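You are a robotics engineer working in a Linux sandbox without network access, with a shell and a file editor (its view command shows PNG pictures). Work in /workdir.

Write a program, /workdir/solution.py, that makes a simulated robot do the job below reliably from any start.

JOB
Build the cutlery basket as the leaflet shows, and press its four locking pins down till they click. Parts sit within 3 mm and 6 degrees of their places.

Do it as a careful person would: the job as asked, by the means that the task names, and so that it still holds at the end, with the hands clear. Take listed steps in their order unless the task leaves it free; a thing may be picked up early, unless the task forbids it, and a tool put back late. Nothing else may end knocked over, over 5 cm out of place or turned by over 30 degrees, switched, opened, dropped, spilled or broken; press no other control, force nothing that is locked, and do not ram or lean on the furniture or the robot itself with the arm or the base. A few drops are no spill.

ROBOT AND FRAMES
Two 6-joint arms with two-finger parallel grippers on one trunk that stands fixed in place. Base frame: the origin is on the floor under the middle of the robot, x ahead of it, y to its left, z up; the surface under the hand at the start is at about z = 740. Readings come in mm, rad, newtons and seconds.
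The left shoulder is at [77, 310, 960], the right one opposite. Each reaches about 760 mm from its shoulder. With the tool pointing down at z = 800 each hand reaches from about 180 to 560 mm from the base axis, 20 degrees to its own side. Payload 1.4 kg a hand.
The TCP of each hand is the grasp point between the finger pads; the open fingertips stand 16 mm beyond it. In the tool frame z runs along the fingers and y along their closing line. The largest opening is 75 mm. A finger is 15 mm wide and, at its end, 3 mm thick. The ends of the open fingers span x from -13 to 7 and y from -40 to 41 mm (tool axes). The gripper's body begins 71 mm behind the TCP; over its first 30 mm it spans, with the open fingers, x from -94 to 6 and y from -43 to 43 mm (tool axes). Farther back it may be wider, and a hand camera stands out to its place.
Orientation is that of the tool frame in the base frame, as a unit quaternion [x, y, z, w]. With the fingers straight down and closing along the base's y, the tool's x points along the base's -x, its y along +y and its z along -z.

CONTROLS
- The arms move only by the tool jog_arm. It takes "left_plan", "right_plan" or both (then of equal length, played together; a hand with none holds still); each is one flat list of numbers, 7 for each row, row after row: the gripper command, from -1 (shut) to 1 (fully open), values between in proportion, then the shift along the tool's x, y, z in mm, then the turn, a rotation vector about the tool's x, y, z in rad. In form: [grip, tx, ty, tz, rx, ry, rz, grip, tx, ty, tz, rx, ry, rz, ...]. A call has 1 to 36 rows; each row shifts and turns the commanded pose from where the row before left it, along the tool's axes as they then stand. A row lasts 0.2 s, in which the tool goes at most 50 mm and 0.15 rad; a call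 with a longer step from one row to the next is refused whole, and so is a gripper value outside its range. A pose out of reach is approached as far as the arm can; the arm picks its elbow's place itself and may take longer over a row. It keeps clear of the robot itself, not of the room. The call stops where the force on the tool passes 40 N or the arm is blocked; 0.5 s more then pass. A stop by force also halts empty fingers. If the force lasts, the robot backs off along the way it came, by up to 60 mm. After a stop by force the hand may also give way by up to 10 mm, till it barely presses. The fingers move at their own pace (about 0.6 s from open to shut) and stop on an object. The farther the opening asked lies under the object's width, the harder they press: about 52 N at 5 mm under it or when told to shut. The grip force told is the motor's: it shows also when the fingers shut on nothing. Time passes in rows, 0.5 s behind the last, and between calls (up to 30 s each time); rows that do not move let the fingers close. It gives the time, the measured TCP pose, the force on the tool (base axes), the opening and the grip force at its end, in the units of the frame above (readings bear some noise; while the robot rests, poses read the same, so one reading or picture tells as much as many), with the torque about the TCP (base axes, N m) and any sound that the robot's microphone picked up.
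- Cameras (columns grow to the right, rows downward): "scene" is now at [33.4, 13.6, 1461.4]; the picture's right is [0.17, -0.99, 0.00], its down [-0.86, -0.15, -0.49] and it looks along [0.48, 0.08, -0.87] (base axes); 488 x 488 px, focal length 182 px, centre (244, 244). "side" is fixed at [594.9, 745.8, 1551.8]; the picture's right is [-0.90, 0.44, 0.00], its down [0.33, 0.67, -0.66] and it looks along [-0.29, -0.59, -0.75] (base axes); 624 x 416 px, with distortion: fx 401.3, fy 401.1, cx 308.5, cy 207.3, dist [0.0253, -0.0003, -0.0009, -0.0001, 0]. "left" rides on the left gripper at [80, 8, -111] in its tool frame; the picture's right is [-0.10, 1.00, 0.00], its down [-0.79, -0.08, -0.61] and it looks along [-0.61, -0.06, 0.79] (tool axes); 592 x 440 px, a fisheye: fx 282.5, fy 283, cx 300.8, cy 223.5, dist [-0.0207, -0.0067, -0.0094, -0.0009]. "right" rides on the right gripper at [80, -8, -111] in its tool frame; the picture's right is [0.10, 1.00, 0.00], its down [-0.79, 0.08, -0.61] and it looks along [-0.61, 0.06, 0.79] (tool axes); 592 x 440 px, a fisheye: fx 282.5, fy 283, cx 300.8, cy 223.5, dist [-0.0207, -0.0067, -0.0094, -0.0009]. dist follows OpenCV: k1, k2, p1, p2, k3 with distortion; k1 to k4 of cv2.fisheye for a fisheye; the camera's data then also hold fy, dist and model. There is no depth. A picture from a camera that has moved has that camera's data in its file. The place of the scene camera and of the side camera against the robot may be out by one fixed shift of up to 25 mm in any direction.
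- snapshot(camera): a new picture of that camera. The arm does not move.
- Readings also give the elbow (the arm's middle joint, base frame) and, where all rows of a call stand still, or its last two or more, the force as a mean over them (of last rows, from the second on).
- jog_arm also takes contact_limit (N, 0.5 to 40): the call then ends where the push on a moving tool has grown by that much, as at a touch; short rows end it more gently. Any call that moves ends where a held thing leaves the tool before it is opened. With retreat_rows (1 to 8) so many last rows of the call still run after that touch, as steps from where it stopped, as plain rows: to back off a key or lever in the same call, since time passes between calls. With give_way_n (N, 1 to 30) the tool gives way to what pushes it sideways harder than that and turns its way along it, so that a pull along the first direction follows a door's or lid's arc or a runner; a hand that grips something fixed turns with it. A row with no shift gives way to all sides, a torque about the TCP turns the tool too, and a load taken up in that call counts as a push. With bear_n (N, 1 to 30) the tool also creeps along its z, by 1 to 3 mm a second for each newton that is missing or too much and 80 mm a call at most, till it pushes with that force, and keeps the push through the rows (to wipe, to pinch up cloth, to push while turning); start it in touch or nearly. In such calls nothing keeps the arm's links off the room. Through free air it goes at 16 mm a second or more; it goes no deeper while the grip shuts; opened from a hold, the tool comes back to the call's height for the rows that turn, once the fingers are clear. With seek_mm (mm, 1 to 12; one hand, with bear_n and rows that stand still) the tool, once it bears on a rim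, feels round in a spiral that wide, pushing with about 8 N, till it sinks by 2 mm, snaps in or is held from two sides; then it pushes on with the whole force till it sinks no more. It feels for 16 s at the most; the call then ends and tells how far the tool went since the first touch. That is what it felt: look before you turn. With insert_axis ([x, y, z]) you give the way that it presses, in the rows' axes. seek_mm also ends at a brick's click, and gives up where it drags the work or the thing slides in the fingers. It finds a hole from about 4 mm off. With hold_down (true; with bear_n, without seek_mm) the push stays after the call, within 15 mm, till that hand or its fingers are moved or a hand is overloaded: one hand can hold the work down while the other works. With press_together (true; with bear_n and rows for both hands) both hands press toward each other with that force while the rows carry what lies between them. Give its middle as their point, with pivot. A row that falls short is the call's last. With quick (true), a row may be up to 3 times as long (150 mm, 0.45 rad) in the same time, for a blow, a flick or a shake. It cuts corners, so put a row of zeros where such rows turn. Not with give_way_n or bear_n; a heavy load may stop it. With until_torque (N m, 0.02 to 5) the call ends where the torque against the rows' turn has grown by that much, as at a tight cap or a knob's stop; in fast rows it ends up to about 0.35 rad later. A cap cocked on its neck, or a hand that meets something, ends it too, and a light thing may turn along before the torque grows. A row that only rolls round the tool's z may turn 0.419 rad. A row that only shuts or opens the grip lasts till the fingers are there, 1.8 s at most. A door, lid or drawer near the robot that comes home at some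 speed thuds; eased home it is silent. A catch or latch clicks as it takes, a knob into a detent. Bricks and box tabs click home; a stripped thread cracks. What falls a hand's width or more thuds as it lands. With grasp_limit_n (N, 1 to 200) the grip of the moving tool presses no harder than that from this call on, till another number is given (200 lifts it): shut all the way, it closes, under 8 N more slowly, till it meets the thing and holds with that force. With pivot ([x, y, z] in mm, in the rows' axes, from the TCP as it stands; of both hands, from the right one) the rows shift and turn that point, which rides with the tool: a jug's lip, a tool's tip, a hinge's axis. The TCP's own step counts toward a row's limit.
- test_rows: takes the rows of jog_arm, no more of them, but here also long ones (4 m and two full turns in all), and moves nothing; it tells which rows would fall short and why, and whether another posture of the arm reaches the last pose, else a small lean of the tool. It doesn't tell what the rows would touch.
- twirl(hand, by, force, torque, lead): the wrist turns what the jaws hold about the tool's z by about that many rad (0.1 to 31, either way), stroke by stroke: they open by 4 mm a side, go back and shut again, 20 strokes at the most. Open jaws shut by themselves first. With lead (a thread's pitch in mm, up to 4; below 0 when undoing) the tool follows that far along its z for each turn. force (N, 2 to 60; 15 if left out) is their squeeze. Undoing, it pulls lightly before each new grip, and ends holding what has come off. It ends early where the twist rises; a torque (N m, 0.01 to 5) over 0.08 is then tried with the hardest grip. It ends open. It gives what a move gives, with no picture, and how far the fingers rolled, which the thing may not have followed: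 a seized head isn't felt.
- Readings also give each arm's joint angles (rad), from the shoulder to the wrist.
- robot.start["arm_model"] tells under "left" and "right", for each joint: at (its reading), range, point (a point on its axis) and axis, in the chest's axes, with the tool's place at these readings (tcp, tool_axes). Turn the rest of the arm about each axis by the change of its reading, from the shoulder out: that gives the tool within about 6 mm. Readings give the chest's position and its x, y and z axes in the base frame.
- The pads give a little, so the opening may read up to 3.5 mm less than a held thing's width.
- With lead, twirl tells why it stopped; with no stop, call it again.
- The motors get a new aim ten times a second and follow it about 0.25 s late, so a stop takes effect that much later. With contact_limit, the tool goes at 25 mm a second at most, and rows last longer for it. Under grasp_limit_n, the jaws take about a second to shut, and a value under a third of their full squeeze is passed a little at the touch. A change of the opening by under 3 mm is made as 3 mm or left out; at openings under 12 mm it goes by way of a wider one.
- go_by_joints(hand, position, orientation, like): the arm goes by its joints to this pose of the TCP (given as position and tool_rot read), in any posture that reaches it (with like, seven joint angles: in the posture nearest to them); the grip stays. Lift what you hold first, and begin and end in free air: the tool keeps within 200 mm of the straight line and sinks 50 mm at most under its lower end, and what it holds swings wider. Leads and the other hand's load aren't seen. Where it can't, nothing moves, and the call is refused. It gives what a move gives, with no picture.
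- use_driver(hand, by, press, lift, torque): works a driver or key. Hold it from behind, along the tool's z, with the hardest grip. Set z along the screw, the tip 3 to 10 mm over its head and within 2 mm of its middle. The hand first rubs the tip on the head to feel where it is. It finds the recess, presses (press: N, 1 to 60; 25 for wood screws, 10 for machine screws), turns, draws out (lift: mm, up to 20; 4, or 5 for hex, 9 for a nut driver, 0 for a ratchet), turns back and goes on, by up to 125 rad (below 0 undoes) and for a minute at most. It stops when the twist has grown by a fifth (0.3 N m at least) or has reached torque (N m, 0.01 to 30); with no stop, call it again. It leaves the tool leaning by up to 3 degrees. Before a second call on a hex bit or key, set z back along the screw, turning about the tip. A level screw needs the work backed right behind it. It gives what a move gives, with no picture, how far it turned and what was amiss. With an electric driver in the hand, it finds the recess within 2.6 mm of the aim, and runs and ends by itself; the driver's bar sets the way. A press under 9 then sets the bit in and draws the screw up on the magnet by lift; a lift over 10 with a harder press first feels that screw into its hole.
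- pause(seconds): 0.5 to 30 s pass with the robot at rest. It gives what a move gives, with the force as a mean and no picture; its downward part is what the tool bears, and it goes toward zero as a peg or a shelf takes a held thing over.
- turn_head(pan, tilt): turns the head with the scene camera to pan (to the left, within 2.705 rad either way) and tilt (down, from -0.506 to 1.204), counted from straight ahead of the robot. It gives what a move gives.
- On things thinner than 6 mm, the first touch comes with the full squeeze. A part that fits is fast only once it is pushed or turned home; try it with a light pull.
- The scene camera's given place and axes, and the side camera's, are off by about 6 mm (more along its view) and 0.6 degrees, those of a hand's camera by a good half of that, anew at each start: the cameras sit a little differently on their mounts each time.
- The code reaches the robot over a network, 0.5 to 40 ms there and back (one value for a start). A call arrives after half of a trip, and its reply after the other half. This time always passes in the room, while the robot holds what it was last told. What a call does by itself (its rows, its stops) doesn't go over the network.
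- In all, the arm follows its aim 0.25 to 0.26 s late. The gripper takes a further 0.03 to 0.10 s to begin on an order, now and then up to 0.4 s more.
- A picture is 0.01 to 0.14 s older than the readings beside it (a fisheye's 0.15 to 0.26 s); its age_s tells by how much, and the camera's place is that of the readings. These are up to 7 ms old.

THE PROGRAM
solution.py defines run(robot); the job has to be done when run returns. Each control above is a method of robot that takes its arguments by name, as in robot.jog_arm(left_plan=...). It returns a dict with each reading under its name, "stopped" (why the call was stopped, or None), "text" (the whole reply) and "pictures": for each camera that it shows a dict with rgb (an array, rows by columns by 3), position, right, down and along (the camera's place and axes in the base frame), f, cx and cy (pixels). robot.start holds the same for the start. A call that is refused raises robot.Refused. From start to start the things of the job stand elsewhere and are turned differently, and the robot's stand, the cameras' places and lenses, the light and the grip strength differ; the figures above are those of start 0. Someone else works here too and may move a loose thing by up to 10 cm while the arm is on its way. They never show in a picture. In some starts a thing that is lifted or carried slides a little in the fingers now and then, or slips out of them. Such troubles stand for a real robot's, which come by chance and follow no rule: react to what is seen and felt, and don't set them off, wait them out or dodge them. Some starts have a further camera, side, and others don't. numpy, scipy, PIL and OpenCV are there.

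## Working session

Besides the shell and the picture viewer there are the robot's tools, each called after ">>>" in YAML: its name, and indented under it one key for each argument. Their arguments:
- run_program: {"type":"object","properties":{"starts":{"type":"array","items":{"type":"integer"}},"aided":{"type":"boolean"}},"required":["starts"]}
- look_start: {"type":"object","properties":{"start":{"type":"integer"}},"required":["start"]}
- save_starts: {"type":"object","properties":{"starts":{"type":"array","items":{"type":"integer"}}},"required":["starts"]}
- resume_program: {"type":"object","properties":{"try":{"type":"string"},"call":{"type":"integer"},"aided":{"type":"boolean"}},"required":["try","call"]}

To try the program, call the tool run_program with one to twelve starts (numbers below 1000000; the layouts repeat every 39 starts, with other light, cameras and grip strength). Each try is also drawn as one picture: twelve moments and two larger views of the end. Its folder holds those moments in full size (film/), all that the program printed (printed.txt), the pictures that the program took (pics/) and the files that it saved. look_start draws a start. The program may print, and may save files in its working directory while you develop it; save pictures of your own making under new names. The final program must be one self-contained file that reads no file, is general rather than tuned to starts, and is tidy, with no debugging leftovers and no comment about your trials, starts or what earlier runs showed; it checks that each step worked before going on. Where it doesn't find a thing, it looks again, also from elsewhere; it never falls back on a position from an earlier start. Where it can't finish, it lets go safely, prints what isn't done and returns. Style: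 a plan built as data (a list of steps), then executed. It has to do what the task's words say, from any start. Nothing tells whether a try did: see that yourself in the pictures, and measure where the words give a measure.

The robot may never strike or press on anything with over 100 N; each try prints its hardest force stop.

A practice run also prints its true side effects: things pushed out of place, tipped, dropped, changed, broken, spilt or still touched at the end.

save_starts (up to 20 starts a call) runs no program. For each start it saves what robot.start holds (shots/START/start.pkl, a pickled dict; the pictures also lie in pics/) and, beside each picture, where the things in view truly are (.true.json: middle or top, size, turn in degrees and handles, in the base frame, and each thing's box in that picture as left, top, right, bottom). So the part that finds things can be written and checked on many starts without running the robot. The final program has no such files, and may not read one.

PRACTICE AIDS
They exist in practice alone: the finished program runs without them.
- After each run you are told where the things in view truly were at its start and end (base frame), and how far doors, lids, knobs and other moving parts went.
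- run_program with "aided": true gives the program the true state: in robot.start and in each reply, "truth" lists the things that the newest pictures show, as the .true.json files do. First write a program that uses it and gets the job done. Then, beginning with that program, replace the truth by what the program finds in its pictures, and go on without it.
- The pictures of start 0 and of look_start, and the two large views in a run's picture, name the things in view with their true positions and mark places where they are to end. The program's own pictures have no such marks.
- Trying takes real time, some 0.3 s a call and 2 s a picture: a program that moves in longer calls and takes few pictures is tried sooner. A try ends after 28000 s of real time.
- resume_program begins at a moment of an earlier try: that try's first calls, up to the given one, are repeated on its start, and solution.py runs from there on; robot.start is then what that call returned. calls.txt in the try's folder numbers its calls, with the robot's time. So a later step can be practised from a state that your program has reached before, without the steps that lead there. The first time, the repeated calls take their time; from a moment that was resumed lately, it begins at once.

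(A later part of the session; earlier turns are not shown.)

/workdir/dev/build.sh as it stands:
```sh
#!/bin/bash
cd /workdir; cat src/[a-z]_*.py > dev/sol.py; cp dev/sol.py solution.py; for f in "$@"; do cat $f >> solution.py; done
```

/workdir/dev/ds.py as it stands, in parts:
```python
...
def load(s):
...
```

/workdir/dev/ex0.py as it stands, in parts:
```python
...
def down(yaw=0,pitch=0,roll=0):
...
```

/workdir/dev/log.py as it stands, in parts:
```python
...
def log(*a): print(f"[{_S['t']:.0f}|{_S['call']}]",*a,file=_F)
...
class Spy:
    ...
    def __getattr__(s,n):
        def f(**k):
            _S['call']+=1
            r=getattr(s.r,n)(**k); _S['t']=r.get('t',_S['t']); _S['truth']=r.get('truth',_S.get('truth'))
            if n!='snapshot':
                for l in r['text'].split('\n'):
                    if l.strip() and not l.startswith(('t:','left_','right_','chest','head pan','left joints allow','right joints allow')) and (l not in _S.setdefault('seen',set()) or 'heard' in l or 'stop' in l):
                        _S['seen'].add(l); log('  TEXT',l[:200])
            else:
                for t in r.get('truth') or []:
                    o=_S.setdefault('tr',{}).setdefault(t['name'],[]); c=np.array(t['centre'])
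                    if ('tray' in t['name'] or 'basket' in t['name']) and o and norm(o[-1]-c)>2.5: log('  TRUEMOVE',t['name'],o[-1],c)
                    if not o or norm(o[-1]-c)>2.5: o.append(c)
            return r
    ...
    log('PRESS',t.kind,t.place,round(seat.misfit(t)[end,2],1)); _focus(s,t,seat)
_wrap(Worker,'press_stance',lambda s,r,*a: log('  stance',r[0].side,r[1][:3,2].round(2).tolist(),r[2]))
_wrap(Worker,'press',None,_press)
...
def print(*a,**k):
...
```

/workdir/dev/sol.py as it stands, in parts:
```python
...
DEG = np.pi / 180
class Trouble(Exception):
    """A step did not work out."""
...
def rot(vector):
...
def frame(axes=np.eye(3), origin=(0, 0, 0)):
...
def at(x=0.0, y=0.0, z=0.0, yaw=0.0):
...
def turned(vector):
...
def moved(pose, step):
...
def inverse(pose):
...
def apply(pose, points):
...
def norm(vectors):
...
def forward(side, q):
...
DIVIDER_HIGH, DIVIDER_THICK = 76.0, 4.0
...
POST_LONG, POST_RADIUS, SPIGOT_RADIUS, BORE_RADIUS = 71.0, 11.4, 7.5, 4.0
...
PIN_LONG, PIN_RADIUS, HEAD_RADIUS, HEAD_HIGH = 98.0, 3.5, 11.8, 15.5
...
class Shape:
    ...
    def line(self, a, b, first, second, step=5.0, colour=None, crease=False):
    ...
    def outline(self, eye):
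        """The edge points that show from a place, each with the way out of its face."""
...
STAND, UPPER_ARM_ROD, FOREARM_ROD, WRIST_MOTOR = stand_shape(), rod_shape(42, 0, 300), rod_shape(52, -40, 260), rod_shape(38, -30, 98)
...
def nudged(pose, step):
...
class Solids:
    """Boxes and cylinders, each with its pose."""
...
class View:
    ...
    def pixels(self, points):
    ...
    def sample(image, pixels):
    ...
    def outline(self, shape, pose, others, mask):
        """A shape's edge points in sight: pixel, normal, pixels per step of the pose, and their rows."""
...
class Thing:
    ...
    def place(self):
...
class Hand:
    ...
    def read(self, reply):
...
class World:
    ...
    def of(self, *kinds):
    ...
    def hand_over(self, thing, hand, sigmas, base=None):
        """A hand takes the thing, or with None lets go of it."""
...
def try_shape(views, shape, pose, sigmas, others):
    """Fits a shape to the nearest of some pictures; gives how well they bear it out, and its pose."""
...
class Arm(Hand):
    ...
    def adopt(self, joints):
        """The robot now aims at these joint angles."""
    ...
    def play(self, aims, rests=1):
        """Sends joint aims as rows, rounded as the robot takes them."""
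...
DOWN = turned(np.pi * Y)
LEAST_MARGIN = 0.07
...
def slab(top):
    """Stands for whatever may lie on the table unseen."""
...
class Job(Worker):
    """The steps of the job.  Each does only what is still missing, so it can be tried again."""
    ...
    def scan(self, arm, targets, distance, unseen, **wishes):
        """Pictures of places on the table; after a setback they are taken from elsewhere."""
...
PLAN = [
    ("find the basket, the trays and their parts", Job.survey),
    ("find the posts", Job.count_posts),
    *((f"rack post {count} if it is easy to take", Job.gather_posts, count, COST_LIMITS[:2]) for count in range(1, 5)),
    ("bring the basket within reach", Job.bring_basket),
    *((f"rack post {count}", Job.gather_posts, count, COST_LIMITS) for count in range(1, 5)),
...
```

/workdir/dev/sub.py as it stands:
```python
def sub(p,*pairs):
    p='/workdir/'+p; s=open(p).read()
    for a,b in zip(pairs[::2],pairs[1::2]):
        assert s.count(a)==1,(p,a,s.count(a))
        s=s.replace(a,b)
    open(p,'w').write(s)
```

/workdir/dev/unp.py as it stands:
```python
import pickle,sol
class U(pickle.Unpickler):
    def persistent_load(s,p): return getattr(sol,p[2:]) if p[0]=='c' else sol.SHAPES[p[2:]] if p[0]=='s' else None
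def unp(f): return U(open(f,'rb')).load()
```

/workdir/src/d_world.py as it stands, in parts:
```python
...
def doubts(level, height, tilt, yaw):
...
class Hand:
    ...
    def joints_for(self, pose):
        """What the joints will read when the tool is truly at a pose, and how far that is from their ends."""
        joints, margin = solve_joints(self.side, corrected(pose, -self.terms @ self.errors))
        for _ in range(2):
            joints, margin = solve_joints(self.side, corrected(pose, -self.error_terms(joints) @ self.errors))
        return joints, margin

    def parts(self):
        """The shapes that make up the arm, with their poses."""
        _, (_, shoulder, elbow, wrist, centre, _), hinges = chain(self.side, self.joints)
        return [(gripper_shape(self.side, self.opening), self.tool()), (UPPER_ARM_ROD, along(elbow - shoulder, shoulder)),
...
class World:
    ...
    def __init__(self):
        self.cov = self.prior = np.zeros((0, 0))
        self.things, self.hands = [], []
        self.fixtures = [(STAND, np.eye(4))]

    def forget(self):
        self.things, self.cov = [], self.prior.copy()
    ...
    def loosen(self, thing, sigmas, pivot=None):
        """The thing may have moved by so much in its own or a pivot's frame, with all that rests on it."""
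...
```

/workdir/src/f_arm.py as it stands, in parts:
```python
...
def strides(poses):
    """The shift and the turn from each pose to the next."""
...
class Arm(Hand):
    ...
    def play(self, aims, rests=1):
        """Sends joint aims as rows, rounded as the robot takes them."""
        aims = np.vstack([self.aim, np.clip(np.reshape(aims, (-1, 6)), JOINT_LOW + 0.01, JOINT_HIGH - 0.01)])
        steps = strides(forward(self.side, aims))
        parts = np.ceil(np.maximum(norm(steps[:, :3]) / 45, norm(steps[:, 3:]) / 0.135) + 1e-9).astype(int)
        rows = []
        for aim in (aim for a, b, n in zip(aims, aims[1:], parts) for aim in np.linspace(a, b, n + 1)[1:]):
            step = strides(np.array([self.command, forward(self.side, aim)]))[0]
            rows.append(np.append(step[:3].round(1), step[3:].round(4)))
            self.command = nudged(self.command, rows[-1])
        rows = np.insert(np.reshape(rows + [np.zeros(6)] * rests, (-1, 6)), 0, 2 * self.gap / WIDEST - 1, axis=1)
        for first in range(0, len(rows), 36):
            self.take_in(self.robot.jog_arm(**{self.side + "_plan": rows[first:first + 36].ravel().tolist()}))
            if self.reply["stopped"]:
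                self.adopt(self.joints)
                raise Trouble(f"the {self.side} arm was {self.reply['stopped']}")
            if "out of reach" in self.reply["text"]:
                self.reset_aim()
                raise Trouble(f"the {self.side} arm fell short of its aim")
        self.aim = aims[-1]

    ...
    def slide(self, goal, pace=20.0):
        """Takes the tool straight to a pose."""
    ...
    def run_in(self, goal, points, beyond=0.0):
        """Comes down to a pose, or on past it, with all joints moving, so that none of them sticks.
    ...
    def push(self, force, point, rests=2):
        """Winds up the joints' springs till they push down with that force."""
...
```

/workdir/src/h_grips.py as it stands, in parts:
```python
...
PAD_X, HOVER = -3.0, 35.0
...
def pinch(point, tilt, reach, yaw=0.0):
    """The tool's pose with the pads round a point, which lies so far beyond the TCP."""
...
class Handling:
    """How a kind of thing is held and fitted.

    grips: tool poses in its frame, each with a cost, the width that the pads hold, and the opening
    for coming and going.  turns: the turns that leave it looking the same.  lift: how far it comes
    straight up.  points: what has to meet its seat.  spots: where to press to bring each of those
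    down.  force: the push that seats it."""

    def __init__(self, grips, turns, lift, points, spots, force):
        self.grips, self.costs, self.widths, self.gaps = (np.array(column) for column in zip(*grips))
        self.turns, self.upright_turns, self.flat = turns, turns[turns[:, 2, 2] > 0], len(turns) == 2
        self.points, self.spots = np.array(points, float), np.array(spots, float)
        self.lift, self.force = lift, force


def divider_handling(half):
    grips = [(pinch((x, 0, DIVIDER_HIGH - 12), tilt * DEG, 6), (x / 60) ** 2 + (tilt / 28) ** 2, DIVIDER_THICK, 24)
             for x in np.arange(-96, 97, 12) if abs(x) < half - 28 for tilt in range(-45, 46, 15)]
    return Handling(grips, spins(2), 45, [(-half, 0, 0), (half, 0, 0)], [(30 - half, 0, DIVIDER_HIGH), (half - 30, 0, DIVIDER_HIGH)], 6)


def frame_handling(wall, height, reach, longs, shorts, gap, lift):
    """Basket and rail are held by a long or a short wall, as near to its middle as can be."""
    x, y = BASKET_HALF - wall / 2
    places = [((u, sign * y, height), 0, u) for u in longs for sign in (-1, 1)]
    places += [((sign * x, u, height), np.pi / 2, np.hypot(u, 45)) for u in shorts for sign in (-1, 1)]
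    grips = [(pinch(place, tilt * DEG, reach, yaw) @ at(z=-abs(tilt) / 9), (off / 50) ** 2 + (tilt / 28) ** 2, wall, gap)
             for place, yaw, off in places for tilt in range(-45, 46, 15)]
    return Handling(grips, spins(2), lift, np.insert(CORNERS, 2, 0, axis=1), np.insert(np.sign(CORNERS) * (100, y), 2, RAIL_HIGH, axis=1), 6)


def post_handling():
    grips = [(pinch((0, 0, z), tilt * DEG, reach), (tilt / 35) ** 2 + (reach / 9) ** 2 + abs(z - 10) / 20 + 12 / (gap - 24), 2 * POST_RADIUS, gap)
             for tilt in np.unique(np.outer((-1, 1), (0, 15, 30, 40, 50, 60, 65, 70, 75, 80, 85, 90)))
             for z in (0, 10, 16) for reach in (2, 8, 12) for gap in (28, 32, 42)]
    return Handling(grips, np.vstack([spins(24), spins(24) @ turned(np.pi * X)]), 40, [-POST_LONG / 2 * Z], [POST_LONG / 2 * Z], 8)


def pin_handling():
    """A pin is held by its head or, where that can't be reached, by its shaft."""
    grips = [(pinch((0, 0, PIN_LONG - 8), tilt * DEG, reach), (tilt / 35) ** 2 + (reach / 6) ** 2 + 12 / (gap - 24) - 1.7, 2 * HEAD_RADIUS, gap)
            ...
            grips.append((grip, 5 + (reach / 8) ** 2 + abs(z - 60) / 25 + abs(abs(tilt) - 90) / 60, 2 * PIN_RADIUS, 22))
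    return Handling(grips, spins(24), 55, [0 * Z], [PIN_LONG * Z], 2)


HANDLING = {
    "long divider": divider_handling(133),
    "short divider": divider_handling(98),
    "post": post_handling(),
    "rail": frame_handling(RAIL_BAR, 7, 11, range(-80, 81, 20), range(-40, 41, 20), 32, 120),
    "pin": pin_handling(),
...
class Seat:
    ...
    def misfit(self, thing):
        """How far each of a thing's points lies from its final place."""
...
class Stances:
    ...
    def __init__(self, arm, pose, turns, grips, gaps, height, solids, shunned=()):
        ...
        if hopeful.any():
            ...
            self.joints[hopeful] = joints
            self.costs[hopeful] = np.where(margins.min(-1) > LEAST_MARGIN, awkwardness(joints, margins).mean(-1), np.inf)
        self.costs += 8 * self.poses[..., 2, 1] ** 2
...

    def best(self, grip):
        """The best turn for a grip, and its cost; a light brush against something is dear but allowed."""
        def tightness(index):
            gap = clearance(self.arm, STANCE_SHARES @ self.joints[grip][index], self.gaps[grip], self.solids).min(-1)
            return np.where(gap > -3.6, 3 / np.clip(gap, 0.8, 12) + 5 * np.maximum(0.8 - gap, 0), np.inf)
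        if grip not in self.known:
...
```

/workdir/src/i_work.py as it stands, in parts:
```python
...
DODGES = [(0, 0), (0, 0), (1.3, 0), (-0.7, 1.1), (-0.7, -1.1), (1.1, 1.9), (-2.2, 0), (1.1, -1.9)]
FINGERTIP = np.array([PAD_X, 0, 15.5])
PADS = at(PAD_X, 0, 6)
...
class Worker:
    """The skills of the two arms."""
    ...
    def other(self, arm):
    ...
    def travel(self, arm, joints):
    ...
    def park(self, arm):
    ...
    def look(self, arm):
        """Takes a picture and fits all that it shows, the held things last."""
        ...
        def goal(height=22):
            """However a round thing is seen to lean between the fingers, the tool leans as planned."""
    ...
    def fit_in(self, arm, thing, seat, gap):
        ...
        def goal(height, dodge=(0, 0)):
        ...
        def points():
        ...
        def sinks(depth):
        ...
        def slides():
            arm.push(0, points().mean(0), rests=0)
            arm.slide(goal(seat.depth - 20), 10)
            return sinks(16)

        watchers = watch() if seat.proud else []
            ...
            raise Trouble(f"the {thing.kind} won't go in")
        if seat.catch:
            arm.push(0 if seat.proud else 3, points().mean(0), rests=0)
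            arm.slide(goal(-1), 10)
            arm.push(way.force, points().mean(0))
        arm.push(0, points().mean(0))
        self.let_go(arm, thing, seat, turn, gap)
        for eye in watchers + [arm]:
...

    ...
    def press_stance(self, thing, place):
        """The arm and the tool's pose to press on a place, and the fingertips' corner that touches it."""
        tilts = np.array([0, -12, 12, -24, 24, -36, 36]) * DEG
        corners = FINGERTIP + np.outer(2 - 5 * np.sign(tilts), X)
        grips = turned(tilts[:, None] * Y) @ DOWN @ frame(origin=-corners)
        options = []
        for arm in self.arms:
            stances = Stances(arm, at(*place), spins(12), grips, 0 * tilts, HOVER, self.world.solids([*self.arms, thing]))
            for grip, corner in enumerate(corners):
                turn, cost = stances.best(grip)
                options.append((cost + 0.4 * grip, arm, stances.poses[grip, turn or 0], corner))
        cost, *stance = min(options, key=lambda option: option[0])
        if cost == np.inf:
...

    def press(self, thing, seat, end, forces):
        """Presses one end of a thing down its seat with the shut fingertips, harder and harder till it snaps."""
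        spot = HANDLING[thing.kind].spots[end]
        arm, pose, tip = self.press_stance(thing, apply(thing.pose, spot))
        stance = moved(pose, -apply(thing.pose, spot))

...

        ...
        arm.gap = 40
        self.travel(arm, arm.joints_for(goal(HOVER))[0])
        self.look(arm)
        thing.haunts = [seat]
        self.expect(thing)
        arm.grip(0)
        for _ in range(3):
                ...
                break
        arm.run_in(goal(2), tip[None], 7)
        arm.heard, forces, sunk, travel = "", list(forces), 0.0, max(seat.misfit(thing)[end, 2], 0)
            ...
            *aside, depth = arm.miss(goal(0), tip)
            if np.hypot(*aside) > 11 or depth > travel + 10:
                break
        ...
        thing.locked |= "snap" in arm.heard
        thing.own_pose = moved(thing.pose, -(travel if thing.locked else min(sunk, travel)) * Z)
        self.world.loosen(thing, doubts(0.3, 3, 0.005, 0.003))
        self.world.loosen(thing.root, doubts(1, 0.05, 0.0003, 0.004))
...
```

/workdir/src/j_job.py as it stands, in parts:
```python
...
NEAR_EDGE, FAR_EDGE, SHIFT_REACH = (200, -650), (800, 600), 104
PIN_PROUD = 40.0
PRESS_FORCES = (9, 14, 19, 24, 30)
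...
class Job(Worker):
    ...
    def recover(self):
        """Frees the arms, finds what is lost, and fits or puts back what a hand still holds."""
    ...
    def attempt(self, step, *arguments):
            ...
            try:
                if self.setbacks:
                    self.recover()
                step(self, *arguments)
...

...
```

```bash
cd /workdir/dev; python3 - <<'E'
from sub import sub
sub('src/i_work.py',
'''            arm.slide(goal(seat.depth - 20), 10)
            return sinks(16)
''','''            arm.slide(goal(seat.depth - 20), 10)
            return sinks(16)
''',
'''        if seat.catch:
            arm.push(0 if seat.proud else 3, points().mean(0), rests=0)
            arm.slide(goal(-1), 10)
            arm.push(way.force, points().mean(0))
        arm.push(0, points().mean(0))
''','''        arm.heard = ""
        if seat.proud:
            arm.push(0, points().mean(0), rests=0)
            arm.slide(goal(seat.depth - PIN_PLAY), 10)
        if seat.catch:
            arm.push(SEATING_FORCE if seat.proud else 3, points().mean(0), rests=0)
            arm.slide(goal(-1), 10)
            arm.push(SEATING_FORCE, points().mean(0))
        arm.push(0, points().mean(0))
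        thing.locked = "snap" in arm.heard
''',
'''FINGERTIP = np''','''SEATING_FORCE, PIN_PLAY = 6, 39
FINGERTIP = np''',
'''        """The arm and the tool's pose to press on a place, and the fingertips' corner that touches it."""
        tilts = np.array([0, -12, 12, -24, 24, -36, 36]) * DEG
        corners = FINGERTIP + np.outer(2 - 5 * np.sign(tilts), X)
        grips = turned(tilts[:, None] * Y) @ DOWN @ frame(origin=-corners)
''','''        """The arm and the tool's pose to press on a place; leaning fingers skid ahead, so they start short of it."""
        tilts = np.array([0, -12, 12, -24, 24, -36, 36]) * DEG
        grips = np.array([moved(pinch(0 * Z, tilt, FINGERTIP[2]), 6 * abs(tilt) * Z) for tilt in tilts])
''',
'''            for grip, corner in enumerate(corners):
                turn, cost = stances.best(grip)
                options.append((cost + 0.4 * grip, arm, stances.poses[grip, turn or 0], corner))
''','''            for grip in range(len(grips)):
                turn, cost = stances.best(grip)
                options.append((cost + 0.4 * grip, arm, stances.poses[grip, turn or 0]))
''',
'''        spot = HANDLING[thing.kind].spots[end]
        arm, pose, tip = self''','''        spot, tip = HANDLING[thing.kind].spots[end], FINGERTIP
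        arm, pose = self''',
'''        self.travel(arm, arm.joints_for(goal(HOVER))[0])
        self.look(arm)
        thing.haunts = [seat]
''','''        self.travel(arm, arm.joints_for(goal(HOVER))[0])
        self.world.loosen(thing, doubts(0.3, 0.5 + seat.misfit(thing)[end, 2] / 8, 0.015, 0.001))
        self.look(arm)
        thing.haunts = [seat]
''',
'''        arm.run_in(goal(2), tip[None], 7)''','''        arm.run_in(goal(2), tip[None], 5)''',
'''            if np.hypot(*aside) > 11 or depth > travel + 10:''','''            if np.hypot(*aside) > 15 or depth > travel + 10:''',
'''        thing.own_pose = moved(thing.pose, -(travel if thing.locked else min(sunk, travel)) * Z)
        self.world.loosen(thing, doubts(0.3, 3, 0.005, 0.003))''','''        thing.own_pose = moved(thing.pose, -(travel if thing.locked else min(sunk, travel)) * Z)
        self.world.loosen(thing, doubts(0.3, 2 if thing.locked else 2 + travel / 4, 0.012, 0.003))''')
sub('src/j_job.py','PIN_PROUD = 40.0','PIN_PROUD = 10.0',
'''                if self.setbacks:
                    self.recover()''','''                self.world.daring = min(self.setbacks, 3)
                if self.setbacks:
                    self.recover()''')
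sub('src/d_world.py','''        self.fixtures = [(STAND, np.eye(4))]
''','''        self.fixtures = [(STAND, np.eye(4))]
        self.daring = 0
''')
sub('src/h_grips.py',
'''    down.  force: the push that seats it."""

    def __init__(self, grips, turns, lift, points, spots, force):''','''    down."""

    def __init__(self, grips, turns, lift, points, spots):''',
'''        self.lift, self.force = lift, force''','''        self.lift = lift''',
'''(half - 30, 0, DIVIDER_HIGH)], 6)''','''(half - 30, 0, DIVIDER_HIGH)])''',
'''RAIL_HIGH, axis=1), 6)''','''RAIL_HIGH, axis=1))''',
'''[POST_LONG / 2 * Z], 8)''','''[POST_LONG / 2 * Z])''',
'''[PIN_LONG * Z], 2)''','''[PIN_LONG * Z])''',
'''np.where(margins.min(-1) > LEAST_MARGIN, awk''','''np.where(margins.min(-1) > LEAST_MARGIN - 0.012 * arm.world.daring, awk''',
'''            return np.where(gap > -3.6, 3''','''            return np.where(gap > -3.6 - 3 * self.arm.world.daring, 3''')
sub('src/f_arm.py',
'''        steps = strides(forward(self.side, aims))
        parts = np.ceil(np.maximum(norm(steps[:, :3]) / 45, norm(steps[:, 3:]) / 0.135) + 1e-9).astype(int)
        rows = []
        for aim in (aim for a, b, n in zip(aims, aims[1:], parts) for aim in np.linspace(a, b, n + 1)[1:]):
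''','''        for _ in range(2):
            steps = strides(forward(self.side, aims))
            parts = np.ceil(np.maximum(norm(steps[:, :3]) / 45, norm(steps[:, 3:]) / 0.135) + 1e-9).astype(int)
            aims = np.vstack([aims[:1]] + [np.linspace(a, b, n + 1)[1:] for a, b, n in zip(aims, aims[1:], parts)])
        rows = []
        for aim in aims[1:]:
''')
E
sed -i "s/r\[1\]\[:3,2\].round(2).tolist(),r\[2\]))/r[1][:3,2].round(2).tolist()))/" log.py; sed -i "s/or 'heard' in l or 'stop' in l)/or 'heard' in l or 'stopped' in l)/" log.py; sed -n 1,200p ds.py; cat fake.py; cat t24.py
```

```text
import sys,glob,pickle,time,json
sys.path.insert(0,'/workdir/dev')
import sol
from sol import *
from mont import mont
np.set_printoptions(precision=2,suppress=True,linewidth=200)
def truth_of(s):
    tr={}
    out=[]
    for f in sorted(glob.glob(f'/workdir/shots/{s}/pics/*.true.json')):
        for t in json.load(open(f))['things']:
            k=(t['name'],tuple(t['centre']))
            if k not in tr: tr[k]=t
    return list(tr.values())
def tpose(t):
    n=t['name']; c=np.array(t['centre']); y=np.radians(t['yaw'])
    if n=='cutlery basket': return 'basket',at(c[0],c[1],740,y)
    if n=='top rail': return 'rail',at(c[0],c[1],744,y)
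    if 'divider' in n and 'tray' not in n: return n,at(c[0],c[1],744,y)
    if 'tray' in n: return n,at(c[0],c[1],740,y+np.pi/2)
    if n=='locking pin': return 'pin',at(c[0],c[1],c[2]-49)
    if n=='corner post': return 'post',at(*c)
    return None,None
def draw(view,w,things=None,scale=1,gamma=.7):
    im=cv2.resize((255*(np.clip(view.rgb[...,::-1],0,255)/255)**gamma).astype('u1'),None,fx=scale,fy=scale,interpolation=cv2.INTER_CUBIC)
    for t in things or w.things:
        px=view.outline(t.shape,t.pose,w.solids([t]),view.free)[0]
        col=(0,255,0) if t.fit and t.fit.used else (255,0,255)
        for p in px: 
            x,y=int((p[0]+.5)*scale),int((p[1]+.5)*scale); im[y:y+1+(scale>1),x:x+1+(scale>1)]=col
    return im
STARTS=[1,2,4,5,6,9,10,12,18,24,28,34]
def load(s):
    L,tr=pickle.load(open(f'/workdir/runs/006_start{s}/log.pkl','rb'))
    st=dict(L[0][3]); st['pictures']={}
    w=World()
    hands={}
    for side in ('right','left'):
        l=[l for l in L if l[1]==side][0]; st=dict(l[3]); st['pictures']=l[2]['pictures']
        hands[side]=Hand(side,w,st)
    return L[1:],w,hands
def views(s):
    L,_=pickle.load(open(f'/workdir/runs/006_start{s}/log.pkl','rb')); V,T=pickle.load(open('/workdir/dev/views.pkl','rb'))[s]; out=[]
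    for l,(p,f) in zip(L[1:],V):
        v=View(l[2]['pictures'][l[1]]); v.pose=p; v.free=np.unpackbits(f).reshape(440,592).astype('f4'); v.side=l[1]; v.raw=l[2]['pictures'][l[1]]['rgb']; out.append(v)
    return out,T
S2=[7,9,14,16,19,20,23,26,30,32,36,37]
def load2(s):
    L,st=pickle.load(open(f'/workdir/runs/012_start{s}/log.pkl','rb')); w=World()
    return L,w,{k:Hand(k,w,st) for k in ('right','left')}
def views2(s):
    L,_=pickle.load(open(f'/workdir/runs/012_start{s}/log.pkl','rb')); V,T=pickle.load(open('/workdir/dev/views2.pkl','rb'))[s]; out=[]
    for l,(p,f) in zip(L,V):
        v=View(l[2]); v.pose=p; v.free=np.unpackbits(f).reshape(440,592).astype('f4'); v.side=l[0]; v.raw=l[2]['rgb']; out.append(v)
    tr=truth_of(s); rail=[tpose(t)[1] for t in tr if t['name']=='top rail'][0]; C=[p for k,p in T if k=='rail'][0]@inverse(rail)
    posts=[(apply(C,t['centre']),t['tilt']) for t in tr if t['name']=='corner post']
    return out,T,posts
"""An ideal stand-in for the robot, for planning tests."""
import sys,pickle; sys.path.insert(0,'/workdir/dev')
from sol import *
class Fake:
    def __init__(s,start):
        s.Refused=KeyError; s.start=pickle.load(open(f'/workdir/shots/{start}/start.pkl','rb')); s.t=0; s.open={'left':75,'right':75}
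        s.T={k:forward(k,np.delete(s.start[k+'_joint angles'],2)) for k in s.open}
        from ds import truth_of
        s.start['truth']=truth_of(start)
    def reply(s):
        r={'stopped':None,'text':'','t':round(s.t,1)}
        for k,T in s.T.items(): r.update({k+'_position':T[:3,3].copy(),k+'_joint angles':np.insert(solve_joints(k,T)[0],2,0),k+'_opening':s.open[k]})
        return r
    def go_by_joints(s,**k): return s.reply()
    def snapshot(s,camera): return {'pictures':s.start['pictures']}
    def jog_arm(s,**k):
        for side in s.T:
            if side+'_plan' in k:
                for r in np.reshape(k[side+'_plan'],(-1,7)):
                    assert norm(r[1:4])<=50 and norm(r[4:])<=.15
                    s.T[side]=nudged(s.T[side],r[1:]); s.open[side]=37.5*(r[0]+1); s.t+=.2
        s.t+=.5; return s.reply()
def true_job(s):
    from ds import truth_of,tpose
    J=Job(Fake(s)); w=J.world
    for t in truth_of(s):
        k,P=tpose(t)
        if k and k not in ('rail tray','pin','divider tray'): w.add(k,P,np.ones(6))
    J.basket,J.rail=w.of('basket')[0],w.of('rail')[0]
    J.rail_tray=w.add('rail tray',J.rail.pose@at(0,0,-4),np.ones(6))
    w.add('divider tray',sorted(w.of('short divider'),key=lambda t:t.place[1])[0].pose@at(0,0,-4),np.ones(6))
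    for x in RACK_HOLES: w.add('pin',J.rail_tray.pose@at(x,PIN_RACK_Y,8),np.ones(6))
    w.add('leaflet',at(J.rail.place[0]+215,J.basket.place[1]-60,747)@turned(Y*LEAFLET_LEAN),np.ones(6))
    return J
def true_job2(s):
    from ds import truth_of
    J=true_job(s); w=J.world; tr=[t for t in truth_of(s) if t['name']=='corner post']; ry=yaw_of(J.rail.pose)
    far=0
    for p,t in zip(w.of('post'),tr):
        x,y,_=apply(inverse(J.rail.pose),p.place); tilt=t['tilt']
        if tilt==90: az=np.radians(t['yaw']+90)
        elif x>190: az=0; far=p.place[0]+35*np.sin(tilt*DEG)+4-np.tan(LEAFLET_LEAN)*(p.place[2]+35*np.cos(tilt*DEG)-747)
        elif y>140: az=ry+np.pi/2
        elif abs(y)>70: az=ry+np.sign(y)*np.pi/2
        else: az=ry+(x<0)*np.pi
        p.own_pose=along(rot(Z*az)@rot(Y*min(tilt,180-tilt)*DEG)@Z,p.place); p.rack=tilt<4 and abs(p.place[2]-784)<1.2; p.tilt=tilt
    lf=w.of('leaflet')[0]
    lf.own_pose[0,3]=far or max(lf.own_pose[0,3]+10,max(p.place[0]+(38 if p.tilt==90 else 15) for p in w.of('post')))
    return J
from ds import *
from fake import *
rng=np.random.default_rng(int(sys.argv[1]))
for s in map(int,sys.argv[2:]):
    J=true_job2(s); out=[]; w=J.world
    def take(e): J.errand=e; out.append(f"{e.arm.side[0]}{'S' if e.width<10 else 'H'}{'' if e.seat.depth else ('>flat' if e.seat.base is None else '>lean')}:{e.cost:.0f}")
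    def deliver(seat): J.errand.thing.own_pose=seat.pose
    J.take=take; J.deliver=deliver
    for text,step,*a in PLAN[2:-10]: step(J,*a)
    pins=w.of('pin'); pin=pins[0]; seats=J.seats('pin')
    for p,se in zip(pins[1:],seats): p.own_pose=se.pose
    home=pin.pose.copy(); print('layout',s,'basket',J.basket.place.round(),'rack',home[:3,3].round())
    for k in range(9):
        sol=w.solids([*J.arms,pin])
        while True:
            u=rng.uniform(0,1); c=home[:3,3]*(1-u)+J.basket.place*u+rng.normal(size=3)*50; c[2]=TABLE+3.5
            if abs(apply(inverse(J.rail_tray.pose),c)[:2]).__lt__(TRAY_HALF).all(): c[2]+=4
            if abs(apply(inverse(J.basket.pose),c)[:2]).__lt__(BASKET_HALF).all(): continue
            az=rng.uniform(0,2*np.pi); ok=None
            for tilt in np.arange(84.7,15,-1):
                P=along(rot(Z*az)@rot(Y*tilt*DEG)@Z,c); b=pin.shape.balls()
                if (sol.distance(apply(P,b[:,:3]))-b[:,3]).min()>-1.0: ok=P; break
            if ok is not None and (tilt<80 or rng.uniform()<.5): break
        pin.own_pose=ok; pin.base=None; out.clear(); t0=time.time()
        try: J.install('pin',4)
        except Trouble as e: out.append('FAIL')
        print('  ',c[:2].round(),'b',apply(inverse(J.basket.pose),c)[:2].round(),'az',round(az/DEG),'tilt',round(tilt),*out,f'{time.time()-t0:.0f}s',flush=True)
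```

```bash
cd /workdir/runs; python3 - <<'E'
import cv2,glob,numpy as np
def pic(d,call):
    f=glob.glob(f'{d}/pics/{call:03d}_*.png'); return cv2.imread(f[0]) if f else None
print(sorted(glob.glob('020_start5/pics/*.png'))[80:92])
E
grep -n "truly\|truth" 020_start5/printed.txt | head; python3 - <<'E'
import json,glob
for f in glob.glob('/workdir/shots/5/pics/000_left.true.json'):
    for t in json.load(open(f))['things']:
        if 'divider' in t['name']: print(t)
E
```

```text
['020_start5/pics/260_right.png', '020_start5/pics/263_left.png', '020_start5/pics/264_right.png', '020_start5/pics/272_right.png', '020_start5/pics/273_left.png', '020_start5/pics/276_left.png', '020_start5/pics/278_left.png', '020_start5/pics/289_left.png', '020_start5/pics/291_left.png', '020_start5/pics/293_left.png', '020_start5/pics/295_left.png', '020_start5/pics/297_left.png']
{'name': 'long divider', 'centre': [351.0, 277.0, 782.0], 'size': [266.0, 4.0, 76.0], 'yaw': 8.0, 'tilt': 0, 'foot_top_z': [744.0, 820.0], 'box': [116, 46, 246, 253]}
{'name': 'long divider', 'centre': [358.0, 233.0, 782.0], 'size': [266.0, 4.0, 76.0], 'yaw': 8.0, 'tilt': 0, 'foot_top_z': [744.0, 820.0], 'box': [88, 58, 218, 242]}
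{'name': 'short divider', 'centre': [332.0, 411.0, 782.0], 'size': [196.0, 4.0, 76.0], 'yaw': 8.0, 'tilt': 0, 'foot_top_z': [744.0, 820.0], 'box': [271, 46, 323, 218]}
{'name': 'short divider', 'centre': [339.0, 367.0, 782.0], 'size': [196.0, 4.0, 76.0], 'yaw': 8.0, 'tilt': 0, 'foot_top_z': [744.0, 820.0], 'box': [218, 55, 289, 226]}
{'name': 'short divider', 'centre': [345.0, 322.0, 782.0], 'size': [196.0, 4.0, 76.0], 'yaw': 8.0, 'tilt': 0, 'foot_top_z': [744.0, 820.0], 'box': [172, 64, 261, 233]}
{'name': 'divider tray', 'centre': [345.0, 322.0, 752.0], 'size': [270.0, 340.0, 24.0], 'yaw': -82.0, 'tilt': 0, 'foot_top_z': [740.0, 764.0], 'box': [81, -15, 352, 243]}
```

```bash
cd /workdir/dev; ./build.sh; cat > rp2.py <<'E'
"""Views that followed a pickled job."""
from ds import *
from unp import unp
def after(d,call,count,drop=True,opening=32):
    J=unp(f'/workdir/runs/{d}/job{call}.pkl'); w=J.world; V=[]; w.daring=0
    thing=J.errand.thing
    if drop and thing.hand: w.hand_over(thing,None,np.zeros(6)); thing.lost=True
    fs=sorted((int(f.split('/')[-1].split('_')[0]),f) for f in glob.glob(f'/workdir/runs/{d}/pics/*.png') if 'left' in f or 'right' in f)
    names={int(l.split()[0]):l.split()[-1] for l in open(f'/workdir/runs/{d}/calls.txt') if l.strip() and l.split()[0].isdigit()}
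    for n,f in fs:
        if n>call and len(V)<count and names.get(n)=='snapshot':
            p=json.load(open(f[:-3]+'json')); p['rgb']=cv2.imread(f)[...,::-1]; arm=J.left if 'left' in f else J.right; arm.opening=opening
            class R:
                def snapshot(s,camera): return {'pictures':{camera:p}}
            J.robot=R(); V.append(J.look(arm)); V[-1].n=n
    return J,thing,V
def show(view,shape,pose,others=None,scale=1,col=(0,0,255)):
    im=cv2.resize((255*(np.clip(view.rgb[...,::-1],0,255)/255)**.8).astype('u1'),None,fx=scale,fy=scale,interpolation=cv2.INTER_CUBIC)
    if pose is not None:
        for p in view.outline(shape,pose,others or Solids([]),view.free)[0]:
            x,y=int((p[0]+.5)*scale),int((p[1]+.5)*scale); im[y-1:y+1,x-1:x+1]=col
    return im
E
head -3 ../runs/020_start5/calls.txt; sed -n 250,256p ../runs/020_start5/calls.txt; cat > t31.py <<'E'
from rp2 import *
from scipy.optimize import least_squares
J,t,V=after('020_start5',247,6); print([v.n for v in V])
def solve(v,px,pts,guess):
    f=lambda x:(v.pixels(apply(nudged(guess,x),pts))-px).ravel()
    r=least_squares(f,np.zeros(6),x_scale=[10,10,10,.1,.1,.1]); print(r.cost); return nudged(guess,r.x)
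v=V[3]; px=(np.array([(726,14),(877,92),(850,136),(698,76)])-(533,0))/.9
P=solve(v,px,[(-98,-2,0),(98,-2,0),(98,-2,76),(-98,-2,76)],at(412,266,762)@turned(np.pi/2*X)); print(P)
def rect(v,P,half):
    g=np.stack(np.meshgrid(np.arange(-half-10,half+10,.2),np.arange(86,-10,-.2)),-1); y=np.sign(apply(inverse(P),v.pose[:3,3])[1])*2
    im=v.sample(v.rgb,v.pixels(apply(P,np.insert(g,1,y,axis=-1))))[...,::-1].clip(0,255).astype('u1').copy()
    for x in range(-half//10*10,half+10,10): cv2.line(im,(int((x+half+10)*5),0),(int((x+half+10)*5),12 if x%50 else 30),(0,0,255))
    for z in range(0,81,10): cv2.line(im,(0,(86-z)*5),(20,(86-z)*5),(0,0,255))
    return im
s,P=try_shape([V[1],V[3]],t.shape,P,np.array([2,2,2,.03,.03,.03]),Solids([])); print(s,P)
a=rect(V[1],P,98); b=rect(V[3],P,98)
J,t,V=after('020_start51',187,2)
L=[x for x in J.world.of('long divider') if x is not t][0]
J2,_,V2=after('020_start5',247,6); L=J2.world.of('long divider')[0]; c=rect(V2[5],L.pose,133)
W=c.shape[1]; cv2.imwrite('/tmp/m.png',np.vstack([np.pad(x,((0,0),(0,W-x.shape[1]),(0,0))) for x in (b,c)]))
E
python3 t31.py
```

```text
1 0.8 s go_by_joints
2 1.5 s go_by_joints
3 4.8 s jog_arm
250 514.4 s jog_arm
251 515.1 s go_by_joints
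252 519.3 s jog_arm
253 519.3 s snapshot
254 522.4 s jog_arm
255 522.4 s snapshot
256 526.4 s jog_arm
[263, 295, 302, 318, 326, 352]
15.86852729156416
[[  0.46  -0.21   0.87 373.49]
 [  0.89   0.13  -0.44 432.82]
 [ -0.02   0.97   0.24 659.07]
 [  0.     0.     0.     1.  ]]
0.026296544141615228 [[  0.46  -0.21   0.87 373.49]
 [  0.89   0.13  -0.44 432.82]
 [ -0.02   0.97   0.24 659.07]
 [  0.     0.     0.     1.  ]]
```

View /tmp/m.png

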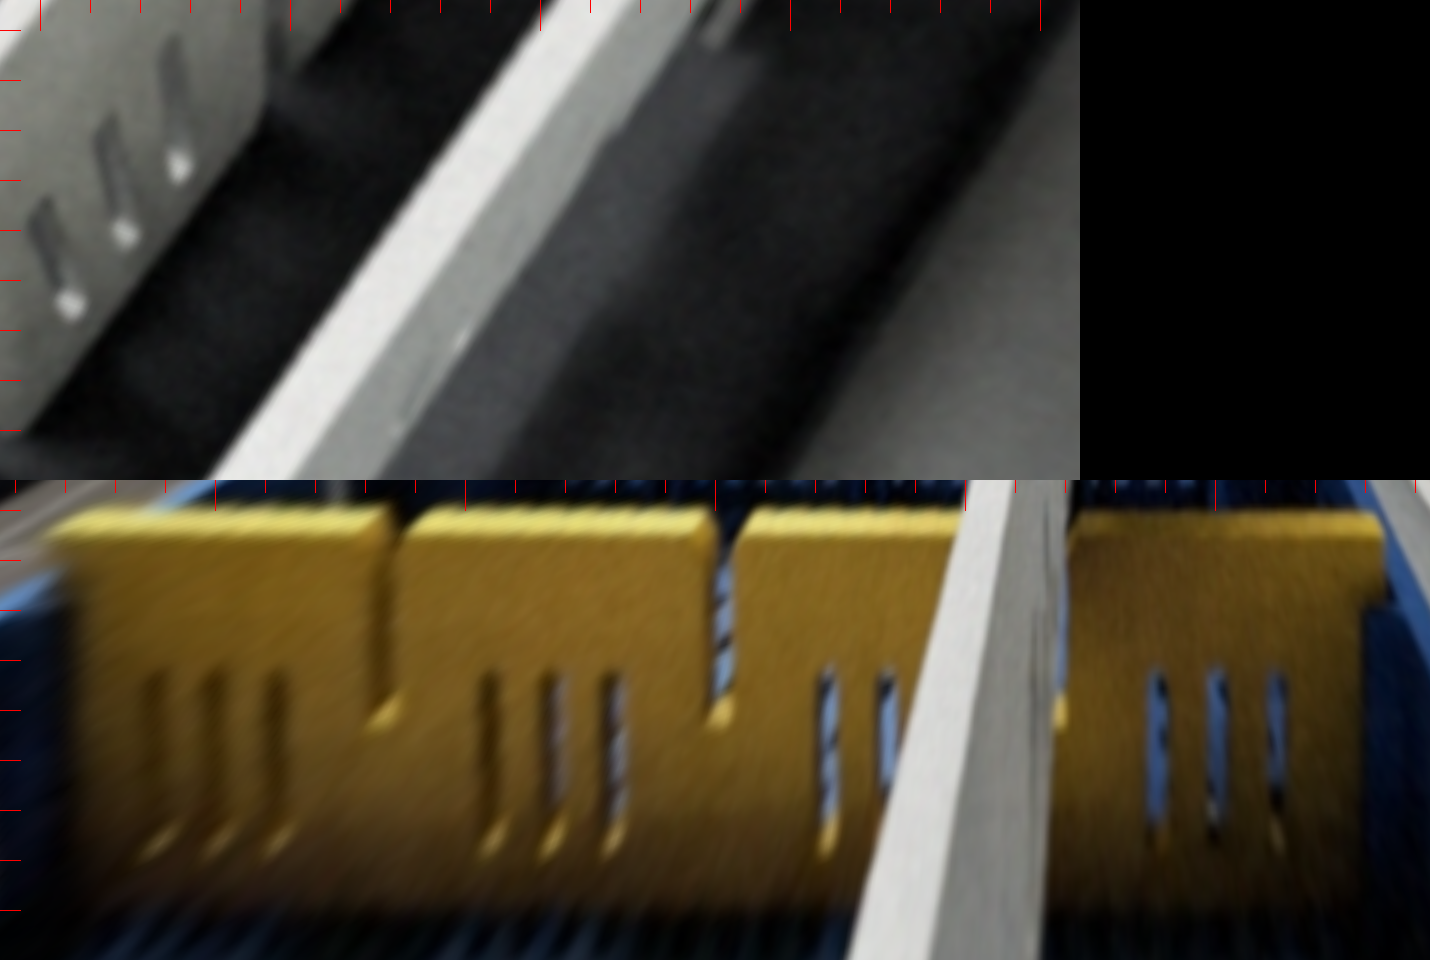

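```bash
cd /workdir/dev; python3 - <<'E'
from sub import sub
sub('dev/rp2.py','''    for n,f in fs:
        if n>call and len(V)<count and names.get(n)=='snapshot':''','''    for n,(_,f) in zip([n for n in names if names[n]=='snapshot'],[x for x in fs if x[0]]):
        if n>call and len(V)<count:''')
s=open('t31.py').read().split("J,t,V=after('020_start51'")[0]
open('t31.py','w').write(s+"cv2.imwrite('/tmp/m.png',np.vstack([a,b]))\n")
E
python3 t31.py
```

```text
[253, 255, 257, 259, 261, 263]
15.868527276030816
[[  0.96  -0.25  -0.09 415.36]
 [ -0.07   0.07  -0.99 281.01]
 [  0.26   0.97   0.05 760.41]
 [  0.     0.     0.     1.  ]]
0.7880706830375845 [[  0.98  -0.17  -0.08 414.77]
 [ -0.08   0.02  -1.   281.88]
 [  0.17   0.99   0.01 764.19]
 [  0.     0.     0.     1.  ]]
```

View /tmp/m.png

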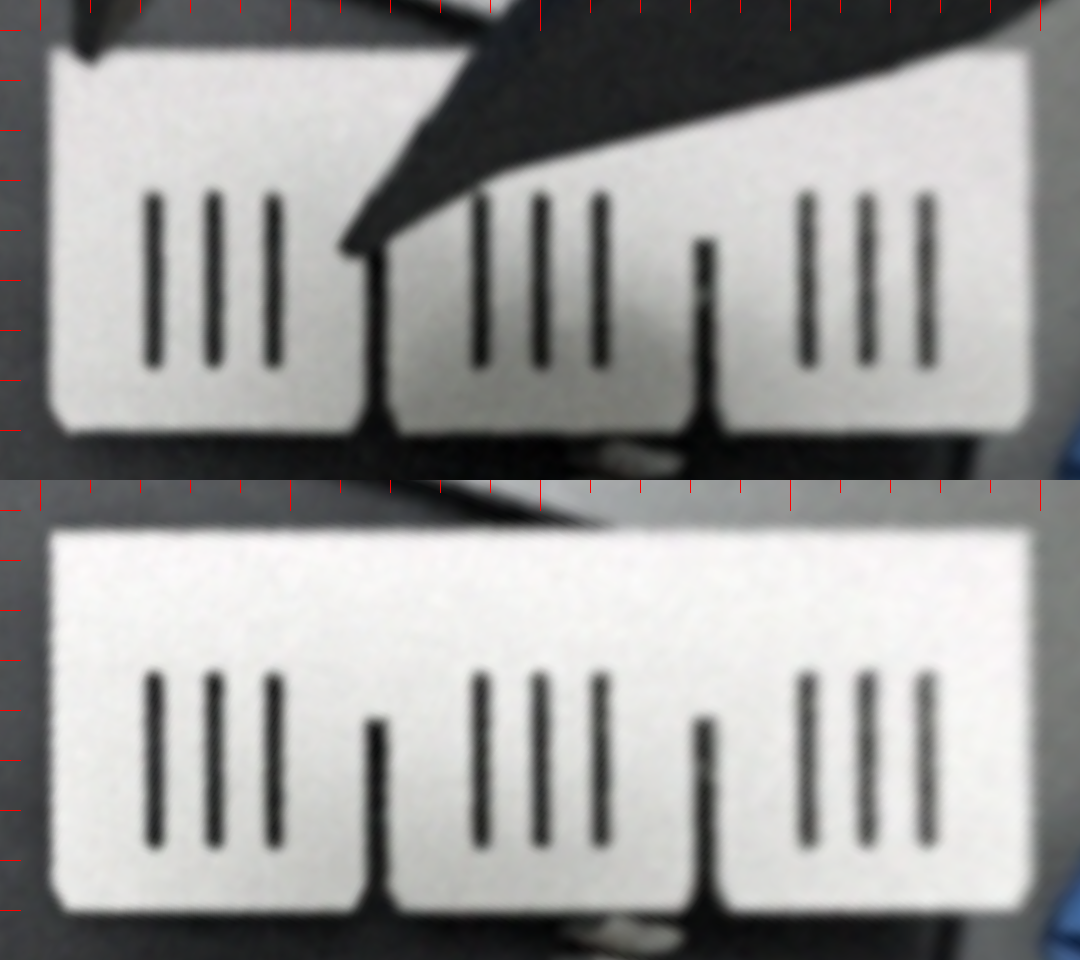

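```bash
cd /workdir/dev; cat > drop.py <<'E'


# ---- dev: lets go of a part on the way
_D={'armed':False,'n':0,'done':False}
def _seed(J): return np.random.default_rng(int(abs(J.robot.start['left_position'][0])*100)+int(abs(J.robot.start['right_position'][1])*10))
_carry=Worker.carry
def carry(s,arm,thing,seat,gap):
    if DROP_KIND(thing.kind) and not _D['done']:
        rng=_seed(s); which=rng.integers(DROP_COUNT); share=rng.uniform(.15,.9)
        if _D['n']==which:
            _D['done']=True; play=arm.play
            def cut(aims,rests=1):
                arm.play=play; del arm.play
                aims=np.array(aims); p=forward(arm.side,aims)[:,:3,3]; d=np.cumsum([0,*norm(np.diff(p,axis=0))]); k=max(1,int(np.searchsorted(d,share*d[-1])))
                spy=s.robot; jog=spy.r.jog_arm
                class R:
                    def __getattr__(_,n): return getattr(real,n)
                    def jog_arm(_,**kw):
                        rows=np.reshape(kw[arm.side+'_plan'],(-1,7)); rows[-3:,0]=2*(s.errand.width+9)/75-1
                        return real.jog_arm(**{arm.side+'_plan':rows.ravel().tolist()})
                real=spy.r; spy.r=R()
                try: arm.play(aims[:k+2][-35:] if k<33 else aims[:k+2],0)
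                finally: spy.r=real
                log('DROP',thing.kind,_D['n'],round(share,2),thing.place); arm.adopt(arm.joints); arm.gap=s.errand.width+9
                raise Trouble('dropped for the test')
            s.park(s.other(arm)); arm.play=cut
        _D['n']+=1
    return _carry(s,arm,thing,seat,gap)
Worker.carry=carry
E
cat > drop1.py <<'E'
DROP_KIND=lambda k:'divider' in k
DROP_COUNT=5
PLAN[:]=[p for p in PLAN if p[1] in (Job.survey,Job.bring_basket) or 'divider' in p[0]]
def find_again(s,thing):
    if 'divider' not in thing.kind: return _fa(s,thing)
    arm=s.errand.arm; p=thing.place[:2][None]
    s.scan(arm,p,300,[slab(850)])
    for az in (0,120,240):
        w=rot(Z*az*DEG)@X
        s.scan(arm,p,300,[slab(850)],steepness=55*DEG,wish=lambda sights:-3*sights@w)
    log('TRUTH',[t for t in _S.get('truth') or [] if t['name']==thing.kind]); raise SystemError('end')
_fa=Job.find_again; Job.find_again=find_again
E
cat build.sh; cd ..; dev/build.sh dev/log.py dev/drop.py dev/drop1.py; python3 -c "import solution"; rm -f log.txt
```

```text
#!/bin/bash
cd /workdir; cat src/[a-z]_*.py > dev/sol.py; cp dev/sol.py solution.py; for f in "$@"; do cat $f >> solution.py; done
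```

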